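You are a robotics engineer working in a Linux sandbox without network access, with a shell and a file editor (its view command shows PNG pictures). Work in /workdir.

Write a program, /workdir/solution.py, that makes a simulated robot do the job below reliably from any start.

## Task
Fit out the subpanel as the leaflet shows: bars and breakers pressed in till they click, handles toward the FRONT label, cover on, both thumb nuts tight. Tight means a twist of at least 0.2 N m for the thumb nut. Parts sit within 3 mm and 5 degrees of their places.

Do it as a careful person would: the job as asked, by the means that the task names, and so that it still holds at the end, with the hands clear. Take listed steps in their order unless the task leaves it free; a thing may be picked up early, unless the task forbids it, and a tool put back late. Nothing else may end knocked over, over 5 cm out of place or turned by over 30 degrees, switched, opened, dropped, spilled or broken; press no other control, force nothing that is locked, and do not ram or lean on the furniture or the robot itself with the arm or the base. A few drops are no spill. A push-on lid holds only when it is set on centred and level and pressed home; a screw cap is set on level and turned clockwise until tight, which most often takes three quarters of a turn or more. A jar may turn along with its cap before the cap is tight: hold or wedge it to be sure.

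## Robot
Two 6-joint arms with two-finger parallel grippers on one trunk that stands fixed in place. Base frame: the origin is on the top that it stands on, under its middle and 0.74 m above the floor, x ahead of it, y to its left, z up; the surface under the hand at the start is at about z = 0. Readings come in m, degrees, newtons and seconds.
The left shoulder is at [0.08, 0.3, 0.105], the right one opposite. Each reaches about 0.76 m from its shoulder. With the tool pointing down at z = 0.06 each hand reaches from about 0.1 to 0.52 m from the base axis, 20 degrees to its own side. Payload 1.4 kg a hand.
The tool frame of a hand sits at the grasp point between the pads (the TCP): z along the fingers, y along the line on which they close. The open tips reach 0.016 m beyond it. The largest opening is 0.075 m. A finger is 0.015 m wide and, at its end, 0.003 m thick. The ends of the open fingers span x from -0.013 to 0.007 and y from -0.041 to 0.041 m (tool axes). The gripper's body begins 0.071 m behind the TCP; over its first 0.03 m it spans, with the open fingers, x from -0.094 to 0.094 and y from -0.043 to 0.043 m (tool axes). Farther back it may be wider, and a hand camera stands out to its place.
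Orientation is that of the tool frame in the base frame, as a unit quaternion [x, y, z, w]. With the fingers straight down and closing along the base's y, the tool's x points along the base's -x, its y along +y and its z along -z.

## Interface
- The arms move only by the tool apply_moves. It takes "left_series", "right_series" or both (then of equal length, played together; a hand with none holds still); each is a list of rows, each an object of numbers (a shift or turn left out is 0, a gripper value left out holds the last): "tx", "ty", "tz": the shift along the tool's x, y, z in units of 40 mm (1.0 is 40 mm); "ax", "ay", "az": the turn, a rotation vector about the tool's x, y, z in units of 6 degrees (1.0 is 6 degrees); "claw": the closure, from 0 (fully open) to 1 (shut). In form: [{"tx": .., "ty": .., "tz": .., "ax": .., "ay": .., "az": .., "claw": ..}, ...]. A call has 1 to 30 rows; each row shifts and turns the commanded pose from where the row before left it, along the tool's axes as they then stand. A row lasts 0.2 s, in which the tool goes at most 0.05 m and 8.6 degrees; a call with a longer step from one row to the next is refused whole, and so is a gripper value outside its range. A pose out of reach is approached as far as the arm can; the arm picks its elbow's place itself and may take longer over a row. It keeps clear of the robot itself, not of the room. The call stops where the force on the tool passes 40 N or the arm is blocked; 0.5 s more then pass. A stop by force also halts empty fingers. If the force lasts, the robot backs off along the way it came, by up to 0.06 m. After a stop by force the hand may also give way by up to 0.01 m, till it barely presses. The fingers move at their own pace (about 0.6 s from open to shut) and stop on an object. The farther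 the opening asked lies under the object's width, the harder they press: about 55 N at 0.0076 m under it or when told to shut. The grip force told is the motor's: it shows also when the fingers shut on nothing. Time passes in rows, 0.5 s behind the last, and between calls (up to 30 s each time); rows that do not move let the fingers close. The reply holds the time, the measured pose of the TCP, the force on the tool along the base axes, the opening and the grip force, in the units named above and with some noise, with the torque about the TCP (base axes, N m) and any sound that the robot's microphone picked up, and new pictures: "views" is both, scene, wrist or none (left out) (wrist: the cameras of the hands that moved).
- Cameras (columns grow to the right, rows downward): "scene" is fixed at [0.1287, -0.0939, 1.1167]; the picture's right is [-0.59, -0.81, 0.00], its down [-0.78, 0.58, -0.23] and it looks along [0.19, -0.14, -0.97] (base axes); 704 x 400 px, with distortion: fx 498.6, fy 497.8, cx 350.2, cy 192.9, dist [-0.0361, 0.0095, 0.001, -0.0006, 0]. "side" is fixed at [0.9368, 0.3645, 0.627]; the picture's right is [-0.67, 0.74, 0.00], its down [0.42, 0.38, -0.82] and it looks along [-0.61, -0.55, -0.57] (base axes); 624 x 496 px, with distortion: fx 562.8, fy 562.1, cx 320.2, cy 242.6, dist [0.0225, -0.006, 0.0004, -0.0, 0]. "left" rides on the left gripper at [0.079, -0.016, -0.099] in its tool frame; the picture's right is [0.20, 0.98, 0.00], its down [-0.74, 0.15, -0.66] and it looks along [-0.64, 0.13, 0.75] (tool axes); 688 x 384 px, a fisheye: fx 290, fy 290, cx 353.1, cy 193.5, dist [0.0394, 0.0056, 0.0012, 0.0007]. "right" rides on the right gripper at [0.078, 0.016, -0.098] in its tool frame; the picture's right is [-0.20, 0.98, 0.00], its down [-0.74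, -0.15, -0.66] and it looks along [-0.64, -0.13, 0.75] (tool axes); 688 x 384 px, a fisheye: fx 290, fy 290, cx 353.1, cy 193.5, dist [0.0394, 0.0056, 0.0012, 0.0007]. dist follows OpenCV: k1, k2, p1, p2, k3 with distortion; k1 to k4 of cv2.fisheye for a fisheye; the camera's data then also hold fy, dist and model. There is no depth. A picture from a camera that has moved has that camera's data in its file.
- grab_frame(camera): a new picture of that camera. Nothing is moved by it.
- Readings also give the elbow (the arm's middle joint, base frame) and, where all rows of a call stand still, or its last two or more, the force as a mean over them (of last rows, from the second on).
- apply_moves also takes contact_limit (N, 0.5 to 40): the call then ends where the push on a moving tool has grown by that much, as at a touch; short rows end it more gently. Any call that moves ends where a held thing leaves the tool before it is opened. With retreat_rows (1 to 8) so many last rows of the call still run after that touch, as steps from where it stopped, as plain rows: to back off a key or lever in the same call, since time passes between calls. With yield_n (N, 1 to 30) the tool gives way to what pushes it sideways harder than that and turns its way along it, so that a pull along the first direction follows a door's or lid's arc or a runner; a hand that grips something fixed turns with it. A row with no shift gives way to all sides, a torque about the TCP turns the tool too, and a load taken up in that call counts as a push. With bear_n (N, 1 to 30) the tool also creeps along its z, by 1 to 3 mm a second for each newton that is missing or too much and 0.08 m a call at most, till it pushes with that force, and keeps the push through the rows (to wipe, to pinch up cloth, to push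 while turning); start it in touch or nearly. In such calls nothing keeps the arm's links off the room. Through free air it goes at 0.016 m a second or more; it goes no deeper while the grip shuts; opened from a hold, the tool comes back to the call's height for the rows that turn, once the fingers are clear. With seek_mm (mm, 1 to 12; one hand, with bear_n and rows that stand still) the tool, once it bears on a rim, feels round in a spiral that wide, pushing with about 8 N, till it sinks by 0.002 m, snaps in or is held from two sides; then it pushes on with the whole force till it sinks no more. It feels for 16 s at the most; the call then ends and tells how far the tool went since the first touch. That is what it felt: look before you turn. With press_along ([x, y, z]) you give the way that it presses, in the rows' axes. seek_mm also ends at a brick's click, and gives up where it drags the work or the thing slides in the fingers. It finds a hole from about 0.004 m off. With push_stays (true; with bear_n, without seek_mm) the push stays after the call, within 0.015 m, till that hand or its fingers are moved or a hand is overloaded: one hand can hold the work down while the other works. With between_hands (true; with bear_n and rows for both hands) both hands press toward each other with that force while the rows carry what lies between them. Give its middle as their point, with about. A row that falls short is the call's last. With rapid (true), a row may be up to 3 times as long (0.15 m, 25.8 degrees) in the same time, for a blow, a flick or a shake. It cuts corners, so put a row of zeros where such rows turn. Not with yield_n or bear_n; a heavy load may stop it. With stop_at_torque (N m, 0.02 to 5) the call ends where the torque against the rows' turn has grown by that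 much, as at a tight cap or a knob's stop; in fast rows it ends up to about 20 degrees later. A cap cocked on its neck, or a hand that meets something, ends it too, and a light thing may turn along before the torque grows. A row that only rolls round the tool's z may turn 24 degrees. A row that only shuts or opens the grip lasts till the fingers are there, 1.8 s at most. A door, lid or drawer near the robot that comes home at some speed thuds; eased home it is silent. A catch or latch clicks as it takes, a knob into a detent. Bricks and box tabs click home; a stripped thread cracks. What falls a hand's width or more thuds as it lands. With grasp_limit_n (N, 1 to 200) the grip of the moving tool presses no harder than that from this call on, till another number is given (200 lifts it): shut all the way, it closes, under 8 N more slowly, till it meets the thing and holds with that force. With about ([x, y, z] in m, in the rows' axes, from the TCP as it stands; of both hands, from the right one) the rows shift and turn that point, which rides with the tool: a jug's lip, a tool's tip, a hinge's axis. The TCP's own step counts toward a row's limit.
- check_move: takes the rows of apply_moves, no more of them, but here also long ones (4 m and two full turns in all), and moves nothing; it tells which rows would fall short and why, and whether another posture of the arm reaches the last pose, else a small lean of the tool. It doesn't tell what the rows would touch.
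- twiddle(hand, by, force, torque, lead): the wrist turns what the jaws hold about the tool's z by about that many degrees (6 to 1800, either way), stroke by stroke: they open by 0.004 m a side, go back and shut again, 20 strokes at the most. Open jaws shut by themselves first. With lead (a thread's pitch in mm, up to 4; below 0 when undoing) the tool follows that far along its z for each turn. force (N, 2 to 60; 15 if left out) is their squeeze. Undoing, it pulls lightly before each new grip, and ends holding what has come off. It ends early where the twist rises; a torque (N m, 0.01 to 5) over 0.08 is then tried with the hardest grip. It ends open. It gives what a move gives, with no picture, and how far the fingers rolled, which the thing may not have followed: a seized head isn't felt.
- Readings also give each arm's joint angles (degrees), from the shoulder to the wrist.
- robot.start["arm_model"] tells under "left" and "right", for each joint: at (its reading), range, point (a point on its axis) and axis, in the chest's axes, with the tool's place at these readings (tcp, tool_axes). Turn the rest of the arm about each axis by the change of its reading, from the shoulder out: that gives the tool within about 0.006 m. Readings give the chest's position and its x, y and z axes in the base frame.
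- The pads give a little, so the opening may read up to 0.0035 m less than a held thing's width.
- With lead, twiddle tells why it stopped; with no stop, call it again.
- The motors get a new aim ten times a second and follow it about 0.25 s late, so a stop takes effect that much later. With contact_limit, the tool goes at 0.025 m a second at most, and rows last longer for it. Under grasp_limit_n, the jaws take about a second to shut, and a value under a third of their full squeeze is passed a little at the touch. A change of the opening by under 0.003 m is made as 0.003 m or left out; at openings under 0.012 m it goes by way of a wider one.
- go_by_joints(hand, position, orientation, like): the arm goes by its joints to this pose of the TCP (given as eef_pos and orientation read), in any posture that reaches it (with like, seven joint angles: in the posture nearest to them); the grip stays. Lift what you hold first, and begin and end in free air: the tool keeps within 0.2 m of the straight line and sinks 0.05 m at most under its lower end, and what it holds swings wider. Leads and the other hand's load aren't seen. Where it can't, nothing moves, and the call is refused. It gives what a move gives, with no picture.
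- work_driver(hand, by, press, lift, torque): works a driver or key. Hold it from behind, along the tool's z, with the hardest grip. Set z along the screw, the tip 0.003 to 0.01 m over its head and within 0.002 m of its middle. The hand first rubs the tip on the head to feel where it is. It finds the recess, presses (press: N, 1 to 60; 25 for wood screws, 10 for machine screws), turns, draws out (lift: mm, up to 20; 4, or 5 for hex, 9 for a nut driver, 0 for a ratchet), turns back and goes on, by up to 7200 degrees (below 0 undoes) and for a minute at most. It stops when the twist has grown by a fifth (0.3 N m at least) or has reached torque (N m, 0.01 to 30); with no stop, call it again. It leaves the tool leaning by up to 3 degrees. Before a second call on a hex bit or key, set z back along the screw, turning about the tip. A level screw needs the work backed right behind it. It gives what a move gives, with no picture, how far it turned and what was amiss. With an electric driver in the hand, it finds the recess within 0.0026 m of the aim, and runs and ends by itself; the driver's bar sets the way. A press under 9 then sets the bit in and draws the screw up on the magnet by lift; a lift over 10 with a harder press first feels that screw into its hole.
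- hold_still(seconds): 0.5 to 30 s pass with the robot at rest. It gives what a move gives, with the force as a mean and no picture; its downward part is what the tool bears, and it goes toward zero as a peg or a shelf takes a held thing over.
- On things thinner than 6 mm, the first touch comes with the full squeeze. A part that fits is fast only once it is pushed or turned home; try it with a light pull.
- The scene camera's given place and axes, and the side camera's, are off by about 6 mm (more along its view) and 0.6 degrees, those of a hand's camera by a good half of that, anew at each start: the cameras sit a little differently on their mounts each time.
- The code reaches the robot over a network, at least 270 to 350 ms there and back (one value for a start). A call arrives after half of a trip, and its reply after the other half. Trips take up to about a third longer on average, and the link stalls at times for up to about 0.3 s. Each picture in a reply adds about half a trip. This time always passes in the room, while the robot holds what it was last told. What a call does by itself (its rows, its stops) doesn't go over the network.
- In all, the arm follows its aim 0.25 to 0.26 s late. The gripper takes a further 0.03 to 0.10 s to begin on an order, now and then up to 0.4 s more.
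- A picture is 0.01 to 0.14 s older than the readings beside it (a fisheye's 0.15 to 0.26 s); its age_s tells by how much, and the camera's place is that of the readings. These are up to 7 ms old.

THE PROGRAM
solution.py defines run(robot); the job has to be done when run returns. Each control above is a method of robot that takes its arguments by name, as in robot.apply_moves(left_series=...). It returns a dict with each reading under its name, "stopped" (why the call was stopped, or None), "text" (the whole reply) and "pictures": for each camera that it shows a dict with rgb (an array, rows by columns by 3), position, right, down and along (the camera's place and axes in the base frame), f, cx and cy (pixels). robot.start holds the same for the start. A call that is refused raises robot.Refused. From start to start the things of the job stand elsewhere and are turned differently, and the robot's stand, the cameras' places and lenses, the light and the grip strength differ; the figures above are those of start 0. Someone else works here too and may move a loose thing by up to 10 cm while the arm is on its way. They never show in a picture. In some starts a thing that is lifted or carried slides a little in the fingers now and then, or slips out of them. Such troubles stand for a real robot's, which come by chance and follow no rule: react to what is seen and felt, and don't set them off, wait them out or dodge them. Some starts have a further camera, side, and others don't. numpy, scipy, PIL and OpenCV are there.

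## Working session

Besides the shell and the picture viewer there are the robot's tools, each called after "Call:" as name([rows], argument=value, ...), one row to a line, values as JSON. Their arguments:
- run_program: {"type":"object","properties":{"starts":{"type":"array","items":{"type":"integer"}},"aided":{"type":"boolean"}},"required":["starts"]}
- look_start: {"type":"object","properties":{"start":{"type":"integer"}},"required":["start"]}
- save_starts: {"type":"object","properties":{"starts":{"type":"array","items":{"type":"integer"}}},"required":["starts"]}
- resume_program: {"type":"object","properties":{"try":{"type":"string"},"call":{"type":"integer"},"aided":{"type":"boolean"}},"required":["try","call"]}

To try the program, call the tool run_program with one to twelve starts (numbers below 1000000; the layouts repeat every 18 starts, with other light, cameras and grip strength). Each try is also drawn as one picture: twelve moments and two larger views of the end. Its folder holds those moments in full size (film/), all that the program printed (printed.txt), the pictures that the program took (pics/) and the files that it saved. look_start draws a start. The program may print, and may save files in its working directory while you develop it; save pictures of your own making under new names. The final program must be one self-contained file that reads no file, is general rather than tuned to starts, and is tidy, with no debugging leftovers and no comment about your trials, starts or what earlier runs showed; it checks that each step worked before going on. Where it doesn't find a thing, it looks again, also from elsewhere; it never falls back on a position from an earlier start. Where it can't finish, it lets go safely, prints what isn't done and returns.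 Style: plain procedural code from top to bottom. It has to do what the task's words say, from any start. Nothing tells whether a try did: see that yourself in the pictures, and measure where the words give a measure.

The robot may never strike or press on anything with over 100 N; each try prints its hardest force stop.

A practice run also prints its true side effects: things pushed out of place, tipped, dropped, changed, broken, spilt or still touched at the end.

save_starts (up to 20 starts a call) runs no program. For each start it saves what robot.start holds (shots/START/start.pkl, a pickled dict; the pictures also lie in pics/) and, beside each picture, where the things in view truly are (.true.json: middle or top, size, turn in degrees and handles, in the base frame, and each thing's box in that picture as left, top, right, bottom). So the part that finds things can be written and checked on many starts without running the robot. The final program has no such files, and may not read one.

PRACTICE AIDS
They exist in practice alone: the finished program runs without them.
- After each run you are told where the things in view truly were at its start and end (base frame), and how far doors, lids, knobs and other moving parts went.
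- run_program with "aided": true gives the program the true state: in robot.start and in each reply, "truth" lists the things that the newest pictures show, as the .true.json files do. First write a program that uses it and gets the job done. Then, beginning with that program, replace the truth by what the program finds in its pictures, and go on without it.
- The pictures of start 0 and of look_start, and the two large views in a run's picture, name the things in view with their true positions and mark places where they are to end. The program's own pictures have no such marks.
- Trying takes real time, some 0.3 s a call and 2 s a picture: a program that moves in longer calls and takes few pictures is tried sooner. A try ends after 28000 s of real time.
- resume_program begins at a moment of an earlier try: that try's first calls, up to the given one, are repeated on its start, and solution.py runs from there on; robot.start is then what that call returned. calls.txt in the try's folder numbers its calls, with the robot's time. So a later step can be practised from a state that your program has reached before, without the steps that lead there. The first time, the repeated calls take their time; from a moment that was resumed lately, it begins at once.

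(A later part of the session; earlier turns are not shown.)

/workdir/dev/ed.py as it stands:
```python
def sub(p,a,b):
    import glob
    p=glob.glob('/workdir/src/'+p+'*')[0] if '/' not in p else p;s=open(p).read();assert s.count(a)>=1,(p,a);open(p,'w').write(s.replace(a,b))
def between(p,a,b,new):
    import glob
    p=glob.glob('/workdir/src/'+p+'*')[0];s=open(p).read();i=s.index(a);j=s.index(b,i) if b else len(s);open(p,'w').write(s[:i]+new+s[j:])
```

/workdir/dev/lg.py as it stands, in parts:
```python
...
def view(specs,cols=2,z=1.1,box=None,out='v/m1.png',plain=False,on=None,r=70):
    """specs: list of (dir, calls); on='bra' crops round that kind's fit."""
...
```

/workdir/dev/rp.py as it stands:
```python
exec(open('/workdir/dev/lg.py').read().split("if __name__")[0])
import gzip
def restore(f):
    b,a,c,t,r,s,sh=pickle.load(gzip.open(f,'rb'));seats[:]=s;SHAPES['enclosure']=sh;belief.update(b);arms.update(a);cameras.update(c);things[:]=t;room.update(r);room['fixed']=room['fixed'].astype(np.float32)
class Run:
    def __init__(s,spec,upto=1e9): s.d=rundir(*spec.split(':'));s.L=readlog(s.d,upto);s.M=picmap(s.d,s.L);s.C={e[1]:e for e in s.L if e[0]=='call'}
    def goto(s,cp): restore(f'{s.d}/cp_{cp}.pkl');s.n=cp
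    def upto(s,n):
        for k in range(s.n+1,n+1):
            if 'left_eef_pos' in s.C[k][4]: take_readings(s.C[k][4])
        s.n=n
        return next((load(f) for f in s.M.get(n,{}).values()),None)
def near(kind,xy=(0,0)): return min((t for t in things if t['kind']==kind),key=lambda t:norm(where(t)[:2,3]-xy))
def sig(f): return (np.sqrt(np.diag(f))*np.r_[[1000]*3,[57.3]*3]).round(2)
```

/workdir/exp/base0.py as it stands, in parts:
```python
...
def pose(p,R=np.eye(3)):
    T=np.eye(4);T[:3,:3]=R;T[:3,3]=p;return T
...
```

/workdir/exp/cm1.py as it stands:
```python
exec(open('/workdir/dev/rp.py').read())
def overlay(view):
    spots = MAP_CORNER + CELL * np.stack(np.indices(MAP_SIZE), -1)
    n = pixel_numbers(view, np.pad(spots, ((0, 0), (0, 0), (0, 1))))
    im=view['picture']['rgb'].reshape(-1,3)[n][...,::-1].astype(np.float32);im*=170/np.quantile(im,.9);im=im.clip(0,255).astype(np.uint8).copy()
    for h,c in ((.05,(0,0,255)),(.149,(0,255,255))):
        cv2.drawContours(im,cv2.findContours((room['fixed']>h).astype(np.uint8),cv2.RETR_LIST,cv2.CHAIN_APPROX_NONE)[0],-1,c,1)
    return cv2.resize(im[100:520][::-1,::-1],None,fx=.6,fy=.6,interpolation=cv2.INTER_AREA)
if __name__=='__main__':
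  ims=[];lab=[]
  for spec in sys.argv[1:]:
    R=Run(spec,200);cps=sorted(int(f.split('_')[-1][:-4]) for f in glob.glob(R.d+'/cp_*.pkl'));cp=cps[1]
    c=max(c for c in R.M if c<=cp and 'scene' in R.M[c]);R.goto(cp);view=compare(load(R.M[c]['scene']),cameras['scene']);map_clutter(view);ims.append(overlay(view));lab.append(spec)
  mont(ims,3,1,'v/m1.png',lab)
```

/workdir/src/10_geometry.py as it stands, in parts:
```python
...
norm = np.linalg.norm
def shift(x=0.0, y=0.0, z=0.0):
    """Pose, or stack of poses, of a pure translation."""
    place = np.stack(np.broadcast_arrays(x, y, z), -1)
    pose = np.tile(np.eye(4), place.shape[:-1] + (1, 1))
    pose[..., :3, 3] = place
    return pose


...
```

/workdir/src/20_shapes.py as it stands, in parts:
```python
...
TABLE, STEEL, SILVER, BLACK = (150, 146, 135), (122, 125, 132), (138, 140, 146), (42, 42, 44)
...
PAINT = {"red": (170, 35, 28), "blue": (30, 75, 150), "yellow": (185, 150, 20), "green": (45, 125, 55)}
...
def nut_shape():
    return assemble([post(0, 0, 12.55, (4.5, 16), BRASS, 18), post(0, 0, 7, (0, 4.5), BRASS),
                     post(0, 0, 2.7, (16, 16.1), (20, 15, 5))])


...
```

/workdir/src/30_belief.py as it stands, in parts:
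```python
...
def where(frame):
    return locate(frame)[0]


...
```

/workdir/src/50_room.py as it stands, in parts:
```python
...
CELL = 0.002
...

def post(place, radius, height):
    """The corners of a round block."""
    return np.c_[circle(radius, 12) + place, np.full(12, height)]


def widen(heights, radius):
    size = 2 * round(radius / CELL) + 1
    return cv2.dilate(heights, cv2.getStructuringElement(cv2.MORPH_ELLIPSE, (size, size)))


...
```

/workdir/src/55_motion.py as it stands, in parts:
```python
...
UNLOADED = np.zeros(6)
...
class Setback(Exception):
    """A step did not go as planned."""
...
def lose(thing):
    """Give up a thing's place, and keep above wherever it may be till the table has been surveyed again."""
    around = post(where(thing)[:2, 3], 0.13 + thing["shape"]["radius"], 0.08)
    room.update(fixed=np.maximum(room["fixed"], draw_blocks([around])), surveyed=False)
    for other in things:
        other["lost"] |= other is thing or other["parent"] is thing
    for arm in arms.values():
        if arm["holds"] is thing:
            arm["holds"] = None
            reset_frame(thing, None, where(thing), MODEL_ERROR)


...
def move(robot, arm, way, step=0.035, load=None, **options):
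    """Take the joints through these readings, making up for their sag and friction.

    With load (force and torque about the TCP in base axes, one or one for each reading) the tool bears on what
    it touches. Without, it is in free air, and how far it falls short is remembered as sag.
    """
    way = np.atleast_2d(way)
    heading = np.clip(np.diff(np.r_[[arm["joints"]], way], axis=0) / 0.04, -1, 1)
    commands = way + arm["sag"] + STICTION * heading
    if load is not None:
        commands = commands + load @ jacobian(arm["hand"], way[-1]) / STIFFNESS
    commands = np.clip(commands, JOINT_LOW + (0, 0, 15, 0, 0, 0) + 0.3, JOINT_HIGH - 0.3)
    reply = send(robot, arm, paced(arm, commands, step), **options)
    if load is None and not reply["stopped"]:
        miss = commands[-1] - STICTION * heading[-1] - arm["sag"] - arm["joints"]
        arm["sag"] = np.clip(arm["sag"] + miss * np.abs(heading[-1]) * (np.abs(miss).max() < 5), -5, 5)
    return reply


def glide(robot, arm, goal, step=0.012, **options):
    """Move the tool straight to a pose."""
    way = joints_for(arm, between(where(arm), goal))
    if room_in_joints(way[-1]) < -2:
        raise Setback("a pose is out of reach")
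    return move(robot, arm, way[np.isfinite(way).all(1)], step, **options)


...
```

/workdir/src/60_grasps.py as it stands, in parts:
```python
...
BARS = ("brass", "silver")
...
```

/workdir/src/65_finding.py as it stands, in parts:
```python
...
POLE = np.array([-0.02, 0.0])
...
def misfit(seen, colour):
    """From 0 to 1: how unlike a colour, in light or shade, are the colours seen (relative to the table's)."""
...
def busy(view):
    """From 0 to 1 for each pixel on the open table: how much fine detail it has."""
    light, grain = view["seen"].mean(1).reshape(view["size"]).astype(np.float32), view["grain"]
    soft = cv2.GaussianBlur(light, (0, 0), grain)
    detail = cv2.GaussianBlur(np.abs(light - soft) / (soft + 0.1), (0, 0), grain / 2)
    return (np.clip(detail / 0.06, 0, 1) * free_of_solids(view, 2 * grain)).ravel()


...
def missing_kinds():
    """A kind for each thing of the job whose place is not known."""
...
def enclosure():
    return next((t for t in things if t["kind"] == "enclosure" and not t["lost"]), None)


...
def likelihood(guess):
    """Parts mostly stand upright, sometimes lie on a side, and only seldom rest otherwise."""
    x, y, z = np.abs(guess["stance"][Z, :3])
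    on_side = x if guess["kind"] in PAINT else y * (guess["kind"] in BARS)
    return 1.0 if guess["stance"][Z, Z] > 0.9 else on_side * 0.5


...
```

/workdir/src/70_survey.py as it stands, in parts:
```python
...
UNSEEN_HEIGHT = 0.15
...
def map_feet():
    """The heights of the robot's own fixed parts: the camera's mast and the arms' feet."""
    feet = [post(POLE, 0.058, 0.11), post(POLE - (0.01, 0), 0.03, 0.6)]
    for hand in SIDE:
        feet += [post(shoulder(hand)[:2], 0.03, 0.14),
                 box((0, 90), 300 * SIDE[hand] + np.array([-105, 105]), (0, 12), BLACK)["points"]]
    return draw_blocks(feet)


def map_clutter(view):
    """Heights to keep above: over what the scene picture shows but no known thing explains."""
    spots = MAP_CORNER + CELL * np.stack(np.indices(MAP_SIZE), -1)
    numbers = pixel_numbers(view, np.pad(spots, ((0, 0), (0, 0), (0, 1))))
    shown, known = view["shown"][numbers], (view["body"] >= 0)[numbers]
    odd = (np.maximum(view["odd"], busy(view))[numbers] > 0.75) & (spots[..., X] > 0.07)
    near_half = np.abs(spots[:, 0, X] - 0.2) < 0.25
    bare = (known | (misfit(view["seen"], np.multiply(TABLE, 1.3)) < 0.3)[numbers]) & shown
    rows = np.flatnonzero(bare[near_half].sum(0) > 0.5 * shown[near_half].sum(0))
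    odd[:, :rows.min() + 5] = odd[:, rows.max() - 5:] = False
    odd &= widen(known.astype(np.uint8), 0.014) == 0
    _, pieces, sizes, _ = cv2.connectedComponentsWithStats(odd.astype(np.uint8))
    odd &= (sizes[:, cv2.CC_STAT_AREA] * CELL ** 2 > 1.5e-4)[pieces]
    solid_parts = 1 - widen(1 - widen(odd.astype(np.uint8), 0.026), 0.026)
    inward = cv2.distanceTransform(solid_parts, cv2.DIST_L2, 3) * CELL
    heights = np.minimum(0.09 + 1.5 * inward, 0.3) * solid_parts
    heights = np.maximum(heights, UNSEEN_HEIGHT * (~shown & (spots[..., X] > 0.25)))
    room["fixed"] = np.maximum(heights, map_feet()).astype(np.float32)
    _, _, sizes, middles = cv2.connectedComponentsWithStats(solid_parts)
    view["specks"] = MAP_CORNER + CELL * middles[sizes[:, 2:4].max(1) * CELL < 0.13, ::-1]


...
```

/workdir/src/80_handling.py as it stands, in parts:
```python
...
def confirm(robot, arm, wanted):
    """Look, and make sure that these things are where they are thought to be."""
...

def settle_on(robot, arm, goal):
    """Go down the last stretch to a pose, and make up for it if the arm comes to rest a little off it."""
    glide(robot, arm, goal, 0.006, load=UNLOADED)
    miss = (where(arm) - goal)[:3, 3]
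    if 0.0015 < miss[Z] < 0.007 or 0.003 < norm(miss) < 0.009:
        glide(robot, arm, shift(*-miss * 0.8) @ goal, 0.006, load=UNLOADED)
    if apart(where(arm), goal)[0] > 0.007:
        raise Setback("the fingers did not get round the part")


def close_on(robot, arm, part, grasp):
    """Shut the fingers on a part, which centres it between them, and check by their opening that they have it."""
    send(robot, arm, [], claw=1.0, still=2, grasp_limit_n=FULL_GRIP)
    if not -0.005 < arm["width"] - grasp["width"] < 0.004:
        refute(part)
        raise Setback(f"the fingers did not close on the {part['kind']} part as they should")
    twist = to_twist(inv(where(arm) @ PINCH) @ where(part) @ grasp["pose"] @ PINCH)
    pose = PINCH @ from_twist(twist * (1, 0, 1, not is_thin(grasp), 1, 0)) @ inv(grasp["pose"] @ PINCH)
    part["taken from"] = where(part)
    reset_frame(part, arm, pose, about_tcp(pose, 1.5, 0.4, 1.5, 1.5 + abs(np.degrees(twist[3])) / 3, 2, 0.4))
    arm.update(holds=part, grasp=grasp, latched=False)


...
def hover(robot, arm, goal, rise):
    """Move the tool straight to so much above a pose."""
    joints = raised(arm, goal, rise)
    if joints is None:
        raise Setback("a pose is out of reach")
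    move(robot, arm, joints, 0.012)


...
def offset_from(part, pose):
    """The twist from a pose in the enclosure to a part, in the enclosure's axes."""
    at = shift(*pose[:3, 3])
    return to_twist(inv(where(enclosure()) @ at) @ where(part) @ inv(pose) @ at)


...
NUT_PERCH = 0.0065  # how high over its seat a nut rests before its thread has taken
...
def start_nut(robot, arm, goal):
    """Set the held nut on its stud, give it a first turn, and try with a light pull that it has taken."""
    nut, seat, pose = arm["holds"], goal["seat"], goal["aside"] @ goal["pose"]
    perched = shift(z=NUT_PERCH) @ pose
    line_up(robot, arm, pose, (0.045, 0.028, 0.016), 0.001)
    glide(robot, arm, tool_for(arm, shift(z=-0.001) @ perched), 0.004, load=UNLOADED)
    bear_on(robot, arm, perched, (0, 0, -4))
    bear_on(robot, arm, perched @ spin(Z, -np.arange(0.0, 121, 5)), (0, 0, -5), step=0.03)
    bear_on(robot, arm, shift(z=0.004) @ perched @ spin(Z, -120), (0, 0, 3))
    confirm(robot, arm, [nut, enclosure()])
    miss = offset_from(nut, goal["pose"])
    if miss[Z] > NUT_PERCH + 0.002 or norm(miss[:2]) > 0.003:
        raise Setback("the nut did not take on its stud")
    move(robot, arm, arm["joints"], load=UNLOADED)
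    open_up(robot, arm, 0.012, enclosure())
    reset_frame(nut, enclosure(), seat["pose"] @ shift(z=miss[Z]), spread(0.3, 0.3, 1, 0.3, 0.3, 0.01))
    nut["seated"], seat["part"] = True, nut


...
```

```bash
cd /workdir && cat > /tmp/e.py <<'E'
exec(open('/workdir/dev/ed.py').read())
sub('50_','def post(place','def pillar(place')
sub('55_','around = post(','around = pillar(')
sub('70_','feet = [post(POLE, 0.058, 0.11), post(POLE','feet = [pillar(POLE, 0.058, 0.11), pillar(POLE')
sub('70_','feet += [post(shoulder','feet += [pillar(shoulder')
sub('20_','''                     post(0, 0, 2.7, (16, 16.1), (20, 15, 5))])''','''                     post(0, 0, 2.7, (-0.1, 16.1), (20, 15, 5))])''')
sub('65_','''    x, y, z = np.abs(guess["stance"][Z, :3])
    on_side = x if guess["kind"] in PAINT else y * (guess["kind"] in BARS)
    return 1.0 if guess["stance"][Z, Z] > 0.9 else on_side * 0.5''','''    x, y, z = np.round(guess["stance"][Z, :3])
    on_side = x if guess["kind"] in PAINT else y * (guess["kind"] in BARS)
    return 1.0 if z > 0 else 0.5 * abs(on_side)''')
sub('55_','''    way = np.atleast_2d(way)
''','''    way = np.atleast_2d(way)
    if not np.isfinite(way).all():
        raise Setback("a pose is out of reach")
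''')
sub('55_','''        arm["sag"] = np.clip(arm["sag"] + miss * np.abs(heading[-1]) * (np.abs(miss).max() < 5), -5, 5)
''','''        arm["sag"] = np.clip(arm["sag"] + miss * np.abs(heading[-1]) * (np.abs(miss).max() < 5), -5, 5)
        arm["adrift"] |= np.abs(miss).max() > 2.5
''')
between('80_','def settle_on(','def close_on(','''def settle_on(robot, arm, goal):
    """Go down the last stretch to a pose. If the arm comes to rest off it, go down again and allow for that."""
    aim = goal
    for attempt in range(3):
        glide(robot, arm, aim, 0.006, load=UNLOADED)
        miss = (where(arm) - goal)[:3, 3]
        if norm(miss) > 0.012:
            break
        if norm(miss / (0.0035, 0.0035, 0.0035 if miss[Z] < 0 else 0.002)) < 1 + attempt / 2:
            return
        aim = shift(*-0.8 * miss) @ aim
        if norm(miss[:2]) > 0.0025 or miss[Z] < 0:
            hover(robot, arm, aim, 0.012)
    raise Setback("the fingers did not get round the part")


''')
sub('80_','''    confirm(robot, arm, [nut, enclosure()])
    miss = offset_from(nut, goal["pose"])
    if miss[Z] > NUT_PERCH + 0.002 or norm(miss[:2]) > 0.003:
        raise''','''    miss = offset_from(nut, goal["pose"])
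    if miss[Z] > NUT_PERCH + 0.003:
        raise''')
between('70_','''    near_half = np.abs''','''    solid_parts = 1''','''    odd &= (widen(known.astype(np.uint8), 0.014) == 0) & ~off_table(spots, shown, bare)
    _, pieces, sizes, _ = cv2.connectedComponentsWithStats(odd.astype(np.uint8))
    areas = sizes[:, cv2.CC_STAT_AREA] * CELL ** 2
    shadows = np.isin(np.arange(len(areas)), pieces[widen(known.astype(np.uint8), 0.02) > 0]) & (not missing_kinds())
    odd &= (areas > np.where(shadows, 12e-4, 1.5e-4))[pieces]
''')
sub('70_','''    odd = (np.maximum(view["odd"], busy(view))''','''    bare = known | (misfit(view["seen"], np.multiply(TABLE, 1.3)) < 0.3)[numbers]
    odd = (np.maximum(view["odd"], busy(view))''')
sub('70_','''    heights = np.maximum(heights, UNSEEN_HEIGHT * (~shown & (spots[..., X] > 0.25)))
''','''    heights = np.maximum(heights, ~shown * np.select([spots[..., X] > 0.25, spots[..., X] > 0.15], [UNSEEN_HEIGHT, 0.035]))
''')
sub('70_','''def map_clutter(view):''','''def off_table(spots, shown, bare):
    """Which columns of the map lie beyond the table's ends: from where a broad strip shows no table, outward."""
    shown = shown & (np.abs(spots[..., X] - 0.2) < 0.25)
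    floor = ((shown.sum(0) * CELL > 0.2) & ((shown & bare).sum(0) < 0.25 * shown.sum(0)))[None].astype(np.uint8)
    floor = cv2.morphologyEx(floor, cv2.MORPH_OPEN, np.ones((1, round(0.07 / CELL)), np.uint8))[0] > 0
    y = spots[0, :, Y]
    return (y < y[floor & (y < 0)].max(initial=-1) + 0.01) | (y > y[floor & (y > 0)].min(initial=1) - 0.01)


def map_clutter(view):''')
E
python /tmp/e.py; export OMP_NUM_THREADS=1; python exp/cm1.py 28:36 28:37 28:38 28:39 28:40 28:41 28:42 28:43 24:27 24:25 24:24 24:23 24:21 24:18 27:1 
```

```text
(no output)
```

View /workdir/v/m1.png

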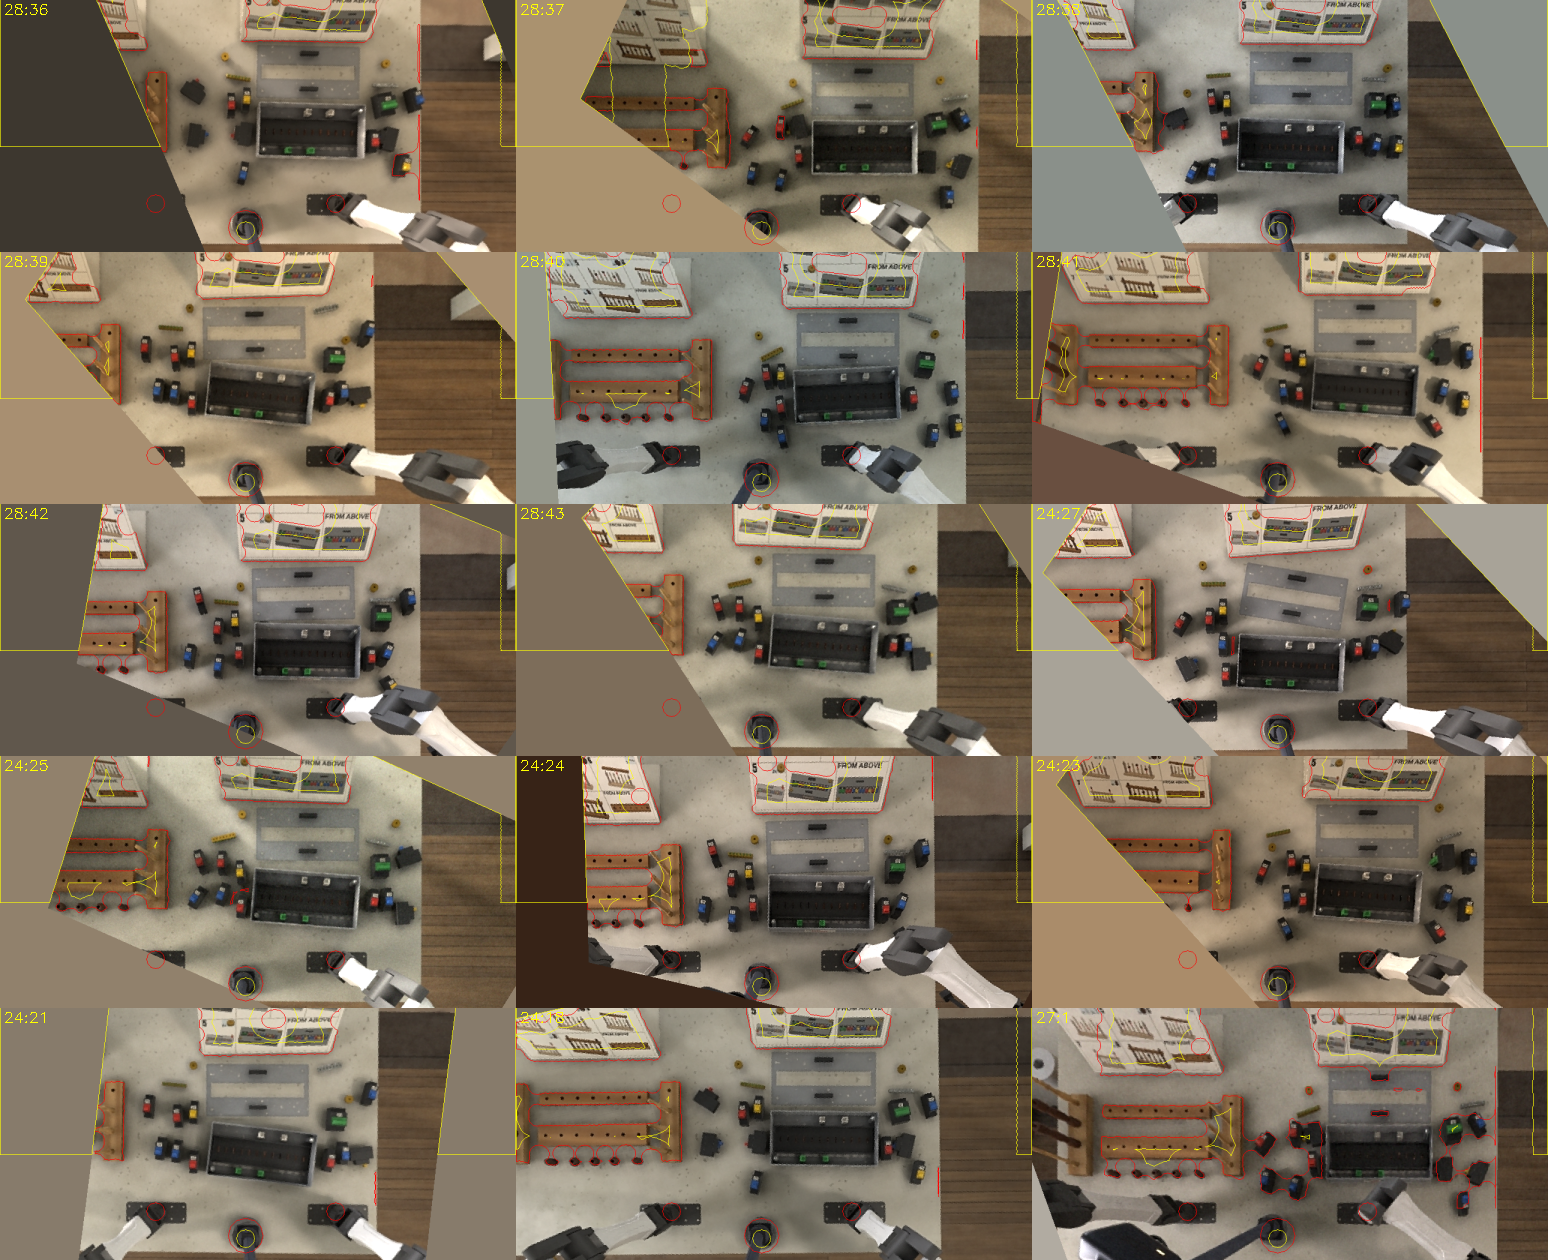

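```bash
cd /workdir && ls && wc -l src/*.py
```

```text
build.py
crop.py
dev
exp
mont.py
pics
runs
shots
solution.py
src
start0
tr.py
v
   153 src/10_geometry.py
   125 src/20_shapes.py
   183 src/30_belief.py
   271 src/40_vision.py
   192 src/50_room.py
   167 src/55_motion.py
    68 src/60_grasps.py
   312 src/65_finding.py
   163 src/70_survey.py
   186 src/75_planning.py
   328 src/80_handling.py
    94 src/90_main.py
  2242 total
```

```bash
cd /workdir && cat src/70_survey.py && cat exp/cm1.py
```

```text
# ---------------------------------------------------------------- surveying the table

PARKED = np.array([130.0, 10.0, 78.0, 65.0, 0.0, 0.0])
UNSEEN_HEIGHT = 0.15


def parked_joints(arm):
    return PARKED * (SIDE[arm["hand"]], 1, 1, 1, 1, 1)


def is_parked(arm):
    return np.abs(arm["joints"] - parked_joints(arm)).max() < 15


def park(robot, arm):
    """Fold an arm up and swing it aside, out of the other's way and out of the scene camera's sight."""
    if not is_parked(arm):
        travel(robot, arm, tool_at(arm, parked_joints(arm)))


def take_turn(robot, arm):
    """Clear the table for one arm."""
    for other in arms.values():
        if other is not arm:
            park(robot, other)


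def map_feet():
    """The heights of the robot's own fixed parts: the camera's mast and the arms' feet."""
    feet = [pillar(POLE, 0.058, 0.11), pillar(POLE - (0.01, 0), 0.03, 0.6)]
    for hand in SIDE:
        feet += [pillar(shoulder(hand)[:2], 0.03, 0.14),
                 box((0, 90), 300 * SIDE[hand] + np.array([-105, 105]), (0, 12), BLACK)["points"]]
    return draw_blocks(feet)


def off_table(spots, shown, bare):
    """Which columns of the map lie beyond the table's ends: from where a broad strip shows no table, outward."""
    shown = shown & (np.abs(spots[..., X] - 0.2) < 0.25)
    floor = ((shown.sum(0) * CELL > 0.2) & ((shown & bare).sum(0) < 0.25 * shown.sum(0)))[None].astype(np.uint8)
    floor = cv2.morphologyEx(floor, cv2.MORPH_OPEN, np.ones((1, round(0.07 / CELL)), np.uint8))[0] > 0
    y = spots[0, :, Y]
    return (y < y[floor & (y < 0)].max(initial=-1) + 0.01) | (y > y[floor & (y > 0)].min(initial=1) - 0.01)


def map_clutter(view):
    """Heights to keep above: over what the scene picture shows but no known thing explains."""
    spots = MAP_CORNER + CELL * np.stack(np.indices(MAP_SIZE), -1)
    numbers = pixel_numbers(view, np.pad(spots, ((0, 0), (0, 0), (0, 1))))
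    shown, known = view["shown"][numbers], (view["body"] >= 0)[numbers]
    bare = known | (misfit(view["seen"], np.multiply(TABLE, 1.3)) < 0.3)[numbers]
    odd = (np.maximum(view["odd"], busy(view))[numbers] > 0.75) & (spots[..., X] > 0.07)
    odd &= (widen(known.astype(np.uint8), 0.014) == 0) & ~off_table(spots, shown, bare)
    _, pieces, sizes, _ = cv2.connectedComponentsWithStats(odd.astype(np.uint8))
    areas = sizes[:, cv2.CC_STAT_AREA] * CELL ** 2
    shadows = np.isin(np.arange(len(areas)), pieces[widen(known.astype(np.uint8), 0.02) > 0]) & (not missing_kinds())
    odd &= (areas > np.where(shadows, 12e-4, 1.5e-4))[pieces]
    solid_parts = 1 - widen(1 - widen(odd.astype(np.uint8), 0.026), 0.026)
    inward = cv2.distanceTransform(solid_parts, cv2.DIST_L2, 3) * CELL
    heights = np.minimum(0.09 + 1.5 * inward, 0.3) * solid_parts
    heights = np.maximum(heights, ~shown * np.select([spots[..., X] > 0.25, spots[..., X] > 0.15], [UNSEEN_HEIGHT, 0.035]))
    room["fixed"] = np.maximum(heights, map_feet()).astype(np.float32)
    _, _, sizes, middles = cv2.connectedComponentsWithStats(solid_parts)
    view["specks"] = MAP_CORNER + CELL * middles[sizes[:, 2:4].max(1) * CELL < 0.13, ::-1]


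def overview(robot):
    """Park both arms and take in the whole table from the scene camera."""
    for arm in arms.values():
        park(robot, arm)
    picture = robot.grab_frame(camera="scene")["pictures"]["scene"]
    for thing in things:
        if not thing["lost"]:
            sight(picture, cameras["scene"], thing)
    view = compare(picture, cameras["scene"])
    find(view, ["enclosure"], places_around((0.35, 0), (0.3, 0.65), 0.01))
    find(view, ["cover"], places_around((0.35, 0), (0.3, 0.65), 0.005))
    map_clutter(view)
    return view


def viewpoint(arm, place, roll):
    """A clear pose of the tool that aims at a place from about a hand's length, as upright as can be; or None."""
    points = load_points(arm, 0.075)
    outward = place[:2] - shoulder(arm["hand"])[:2]
    heading = spin(Z, np.degrees(np.arctan2(outward[1], outward[0])))
    leans, turns, gaps = (a.ravel() for a in np.meshgrid(np.arange(0.0, 56, 4), (0, -30, 30, -60, 60), (0.11, 0.14, 0.18)))
    poses = shift(*place[:2], 0.02) @ heading @ spin(Y, -leans) @ spin(Z, roll + turns) @ DOWN @ shift(z=-gaps)
    joints = joints_for(arm, poses)
    clear = headroom(widen(height_map(), 0.025), poses, points) > 0.015
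    clear &= self_clearance(arm, joints, points) > 0.02
    cost = np.where(clear & (room_in_joints(joints) > 2), leans + np.abs(turns) / 3 + 200 * gaps, np.inf)
    return poses[cost.argmin()] if np.isfinite(cost.min()) else None


def visit(robot, arm, place, roll):
    """Take a picture of a place with a hand's camera; None if the arm can't get there."""
    pose = viewpoint(arm, place, roll)
    if pose is None or find_way(arm, pose) is None:
        return None
    take_turn(robot, arm)
    travel(robot, arm, pose, claw=None if arm["holds"] else 0.0)
    return look(robot, arm)[0]


def inspect(robot, place, roll):
    """Look for missing things around a place with a hand's camera."""
    for arm in sorted(arms.values(), key=lambda a: norm(place - shoulder(a["hand"])[:2])):
        picture = visit(robot, arm, place, roll)
        if picture:
            find(compare(picture, cameras[arm["hand"]]), missing_kinds(), places_around(place, 0.15, 0.004))
            return


def calibrate(robot):
    """Let each arm see the enclosure from three sides, which tells the filter how that arm errs."""
    for hand, arm in arms.items():
        for along, roll in ((0.1, 0), (0.05, 60), (0.12, -60)):
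            visit(robot, arm, transform(where(enclosure()), (-SIDE[hand] * along, 0, 0)), roll)


def list_leads(view, comb):
    """Places worth a look, the likeliest first, each with the kind expected there or None.

    They are where the scene picture suggests a missing thing, where one was lost and, to comb the table, everywhere.
    """
    middle = where(enclosure())[:2, 3] if enclosure() else np.array([0.3, -0.1])
    guesses = all_guesses(view, missing_kinds(), places_around((0.33, 0), (0.28, 0.7), 0.005))
    last_seen = [(where(t)[:2, 3], t["kind"]) for t in things if t["lost"] and not t["seated"]]
    leads = [(g["pose"][:2, 3], g["kind"], g["score"]) for g in guesses]
    leads += [(place, None, 1.0) for place in view["specks"]] + [(place, kind, 0.2) for place, kind in last_seen]
    if comb:
        leads += [(place, None, 0.8 * ~view["shown"][pixel_numbers(view, [[*place, 0.0]])[0]])
                  for place in places_around(middle + (0.05, 0.06), (0.19, 0.42), 0.125)]
    doubts = [3 * max(norm(place - middle), 0.33) - score - any(norm(place - p) < 0.13 for p, _ in last_seen)
              + 0.5 * sum(norm(place - p) < 0.07 for p in room["in vain"]) for place, _, score in leads]
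    return [leads[k][:2] for k in np.argsort(doubts)]


def survey(robot):
    """Find whatever is missing: follow the scene camera's leads with a hand's camera, then comb the table."""
    for part in loose_parts():
        part["lost"] = not is_held(part) and not any(s["kind"] == part["kind"] and not s["part"] for s in seats)
    view = overview(robot)
    if enclosure() and not room["calibrated"]:
        calibrate(robot)
        room["calibrated"] = True
    for attempt, roll in enumerate((0, 60, -60)):
        if not missing_kinds():
            break
        visited = []
        for place, kind in list_leads(view, comb=attempt > 0):
            missing, known = missing_kinds(), [where(part)[:2, 3] for part in loose_parts()]
            fresh = all(norm(place - p) > 0.07 for p in visited) and all(norm(place - p) > 0.03 for p in known)
            if fresh and len(visited) < 10 + 8 * attempt and (kind in missing if kind else missing):
                inspect(robot, place, roll)
                visited.append(place)
                if missing_kinds() == missing:
                    room["in vain"].append(place)
        view = overview(robot)
    room["surveyed"] = True


exec(open('/workdir/dev/rp.py').read())
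def overlay(view):
    spots = MAP_CORNER + CELL * np.stack(np.indices(MAP_SIZE), -1)
    n = pixel_numbers(view, np.pad(spots, ((0, 0), (0, 0), (0, 1))))
    im=view['picture']['rgb'].reshape(-1,3)[n][...,::-1].astype(np.float32);im*=170/np.quantile(im,.9);im=im.clip(0,255).astype(np.uint8).copy()
    for h,c in ((.05,(0,0,255)),(.149,(0,255,255))):
        cv2.drawContours(im,cv2.findContours((room['fixed']>h).astype(np.uint8),cv2.RETR_LIST,cv2.CHAIN_APPROX_NONE)[0],-1,c,1)
    return cv2.resize(im[100:520][::-1,::-1],None,fx=.6,fy=.6,interpolation=cv2.INTER_AREA)
if __name__=='__main__':
  ims=[];lab=[]
  for spec in sys.argv[1:]:
    R=Run(spec,200);cps=sorted(int(f.split('_')[-1][:-4]) for f in glob.glob(R.d+'/cp_*.pkl'));cp=cps[1]
    c=max(c for c in R.M if c<=cp and 'scene' in R.M[c]);R.goto(cp);view=compare(load(R.M[c]['scene']),cameras['scene']);map_clutter(view);ims.append(overlay(view));lab.append(spec)
  mont(ims,3,1,'v/m1.png',lab)
```

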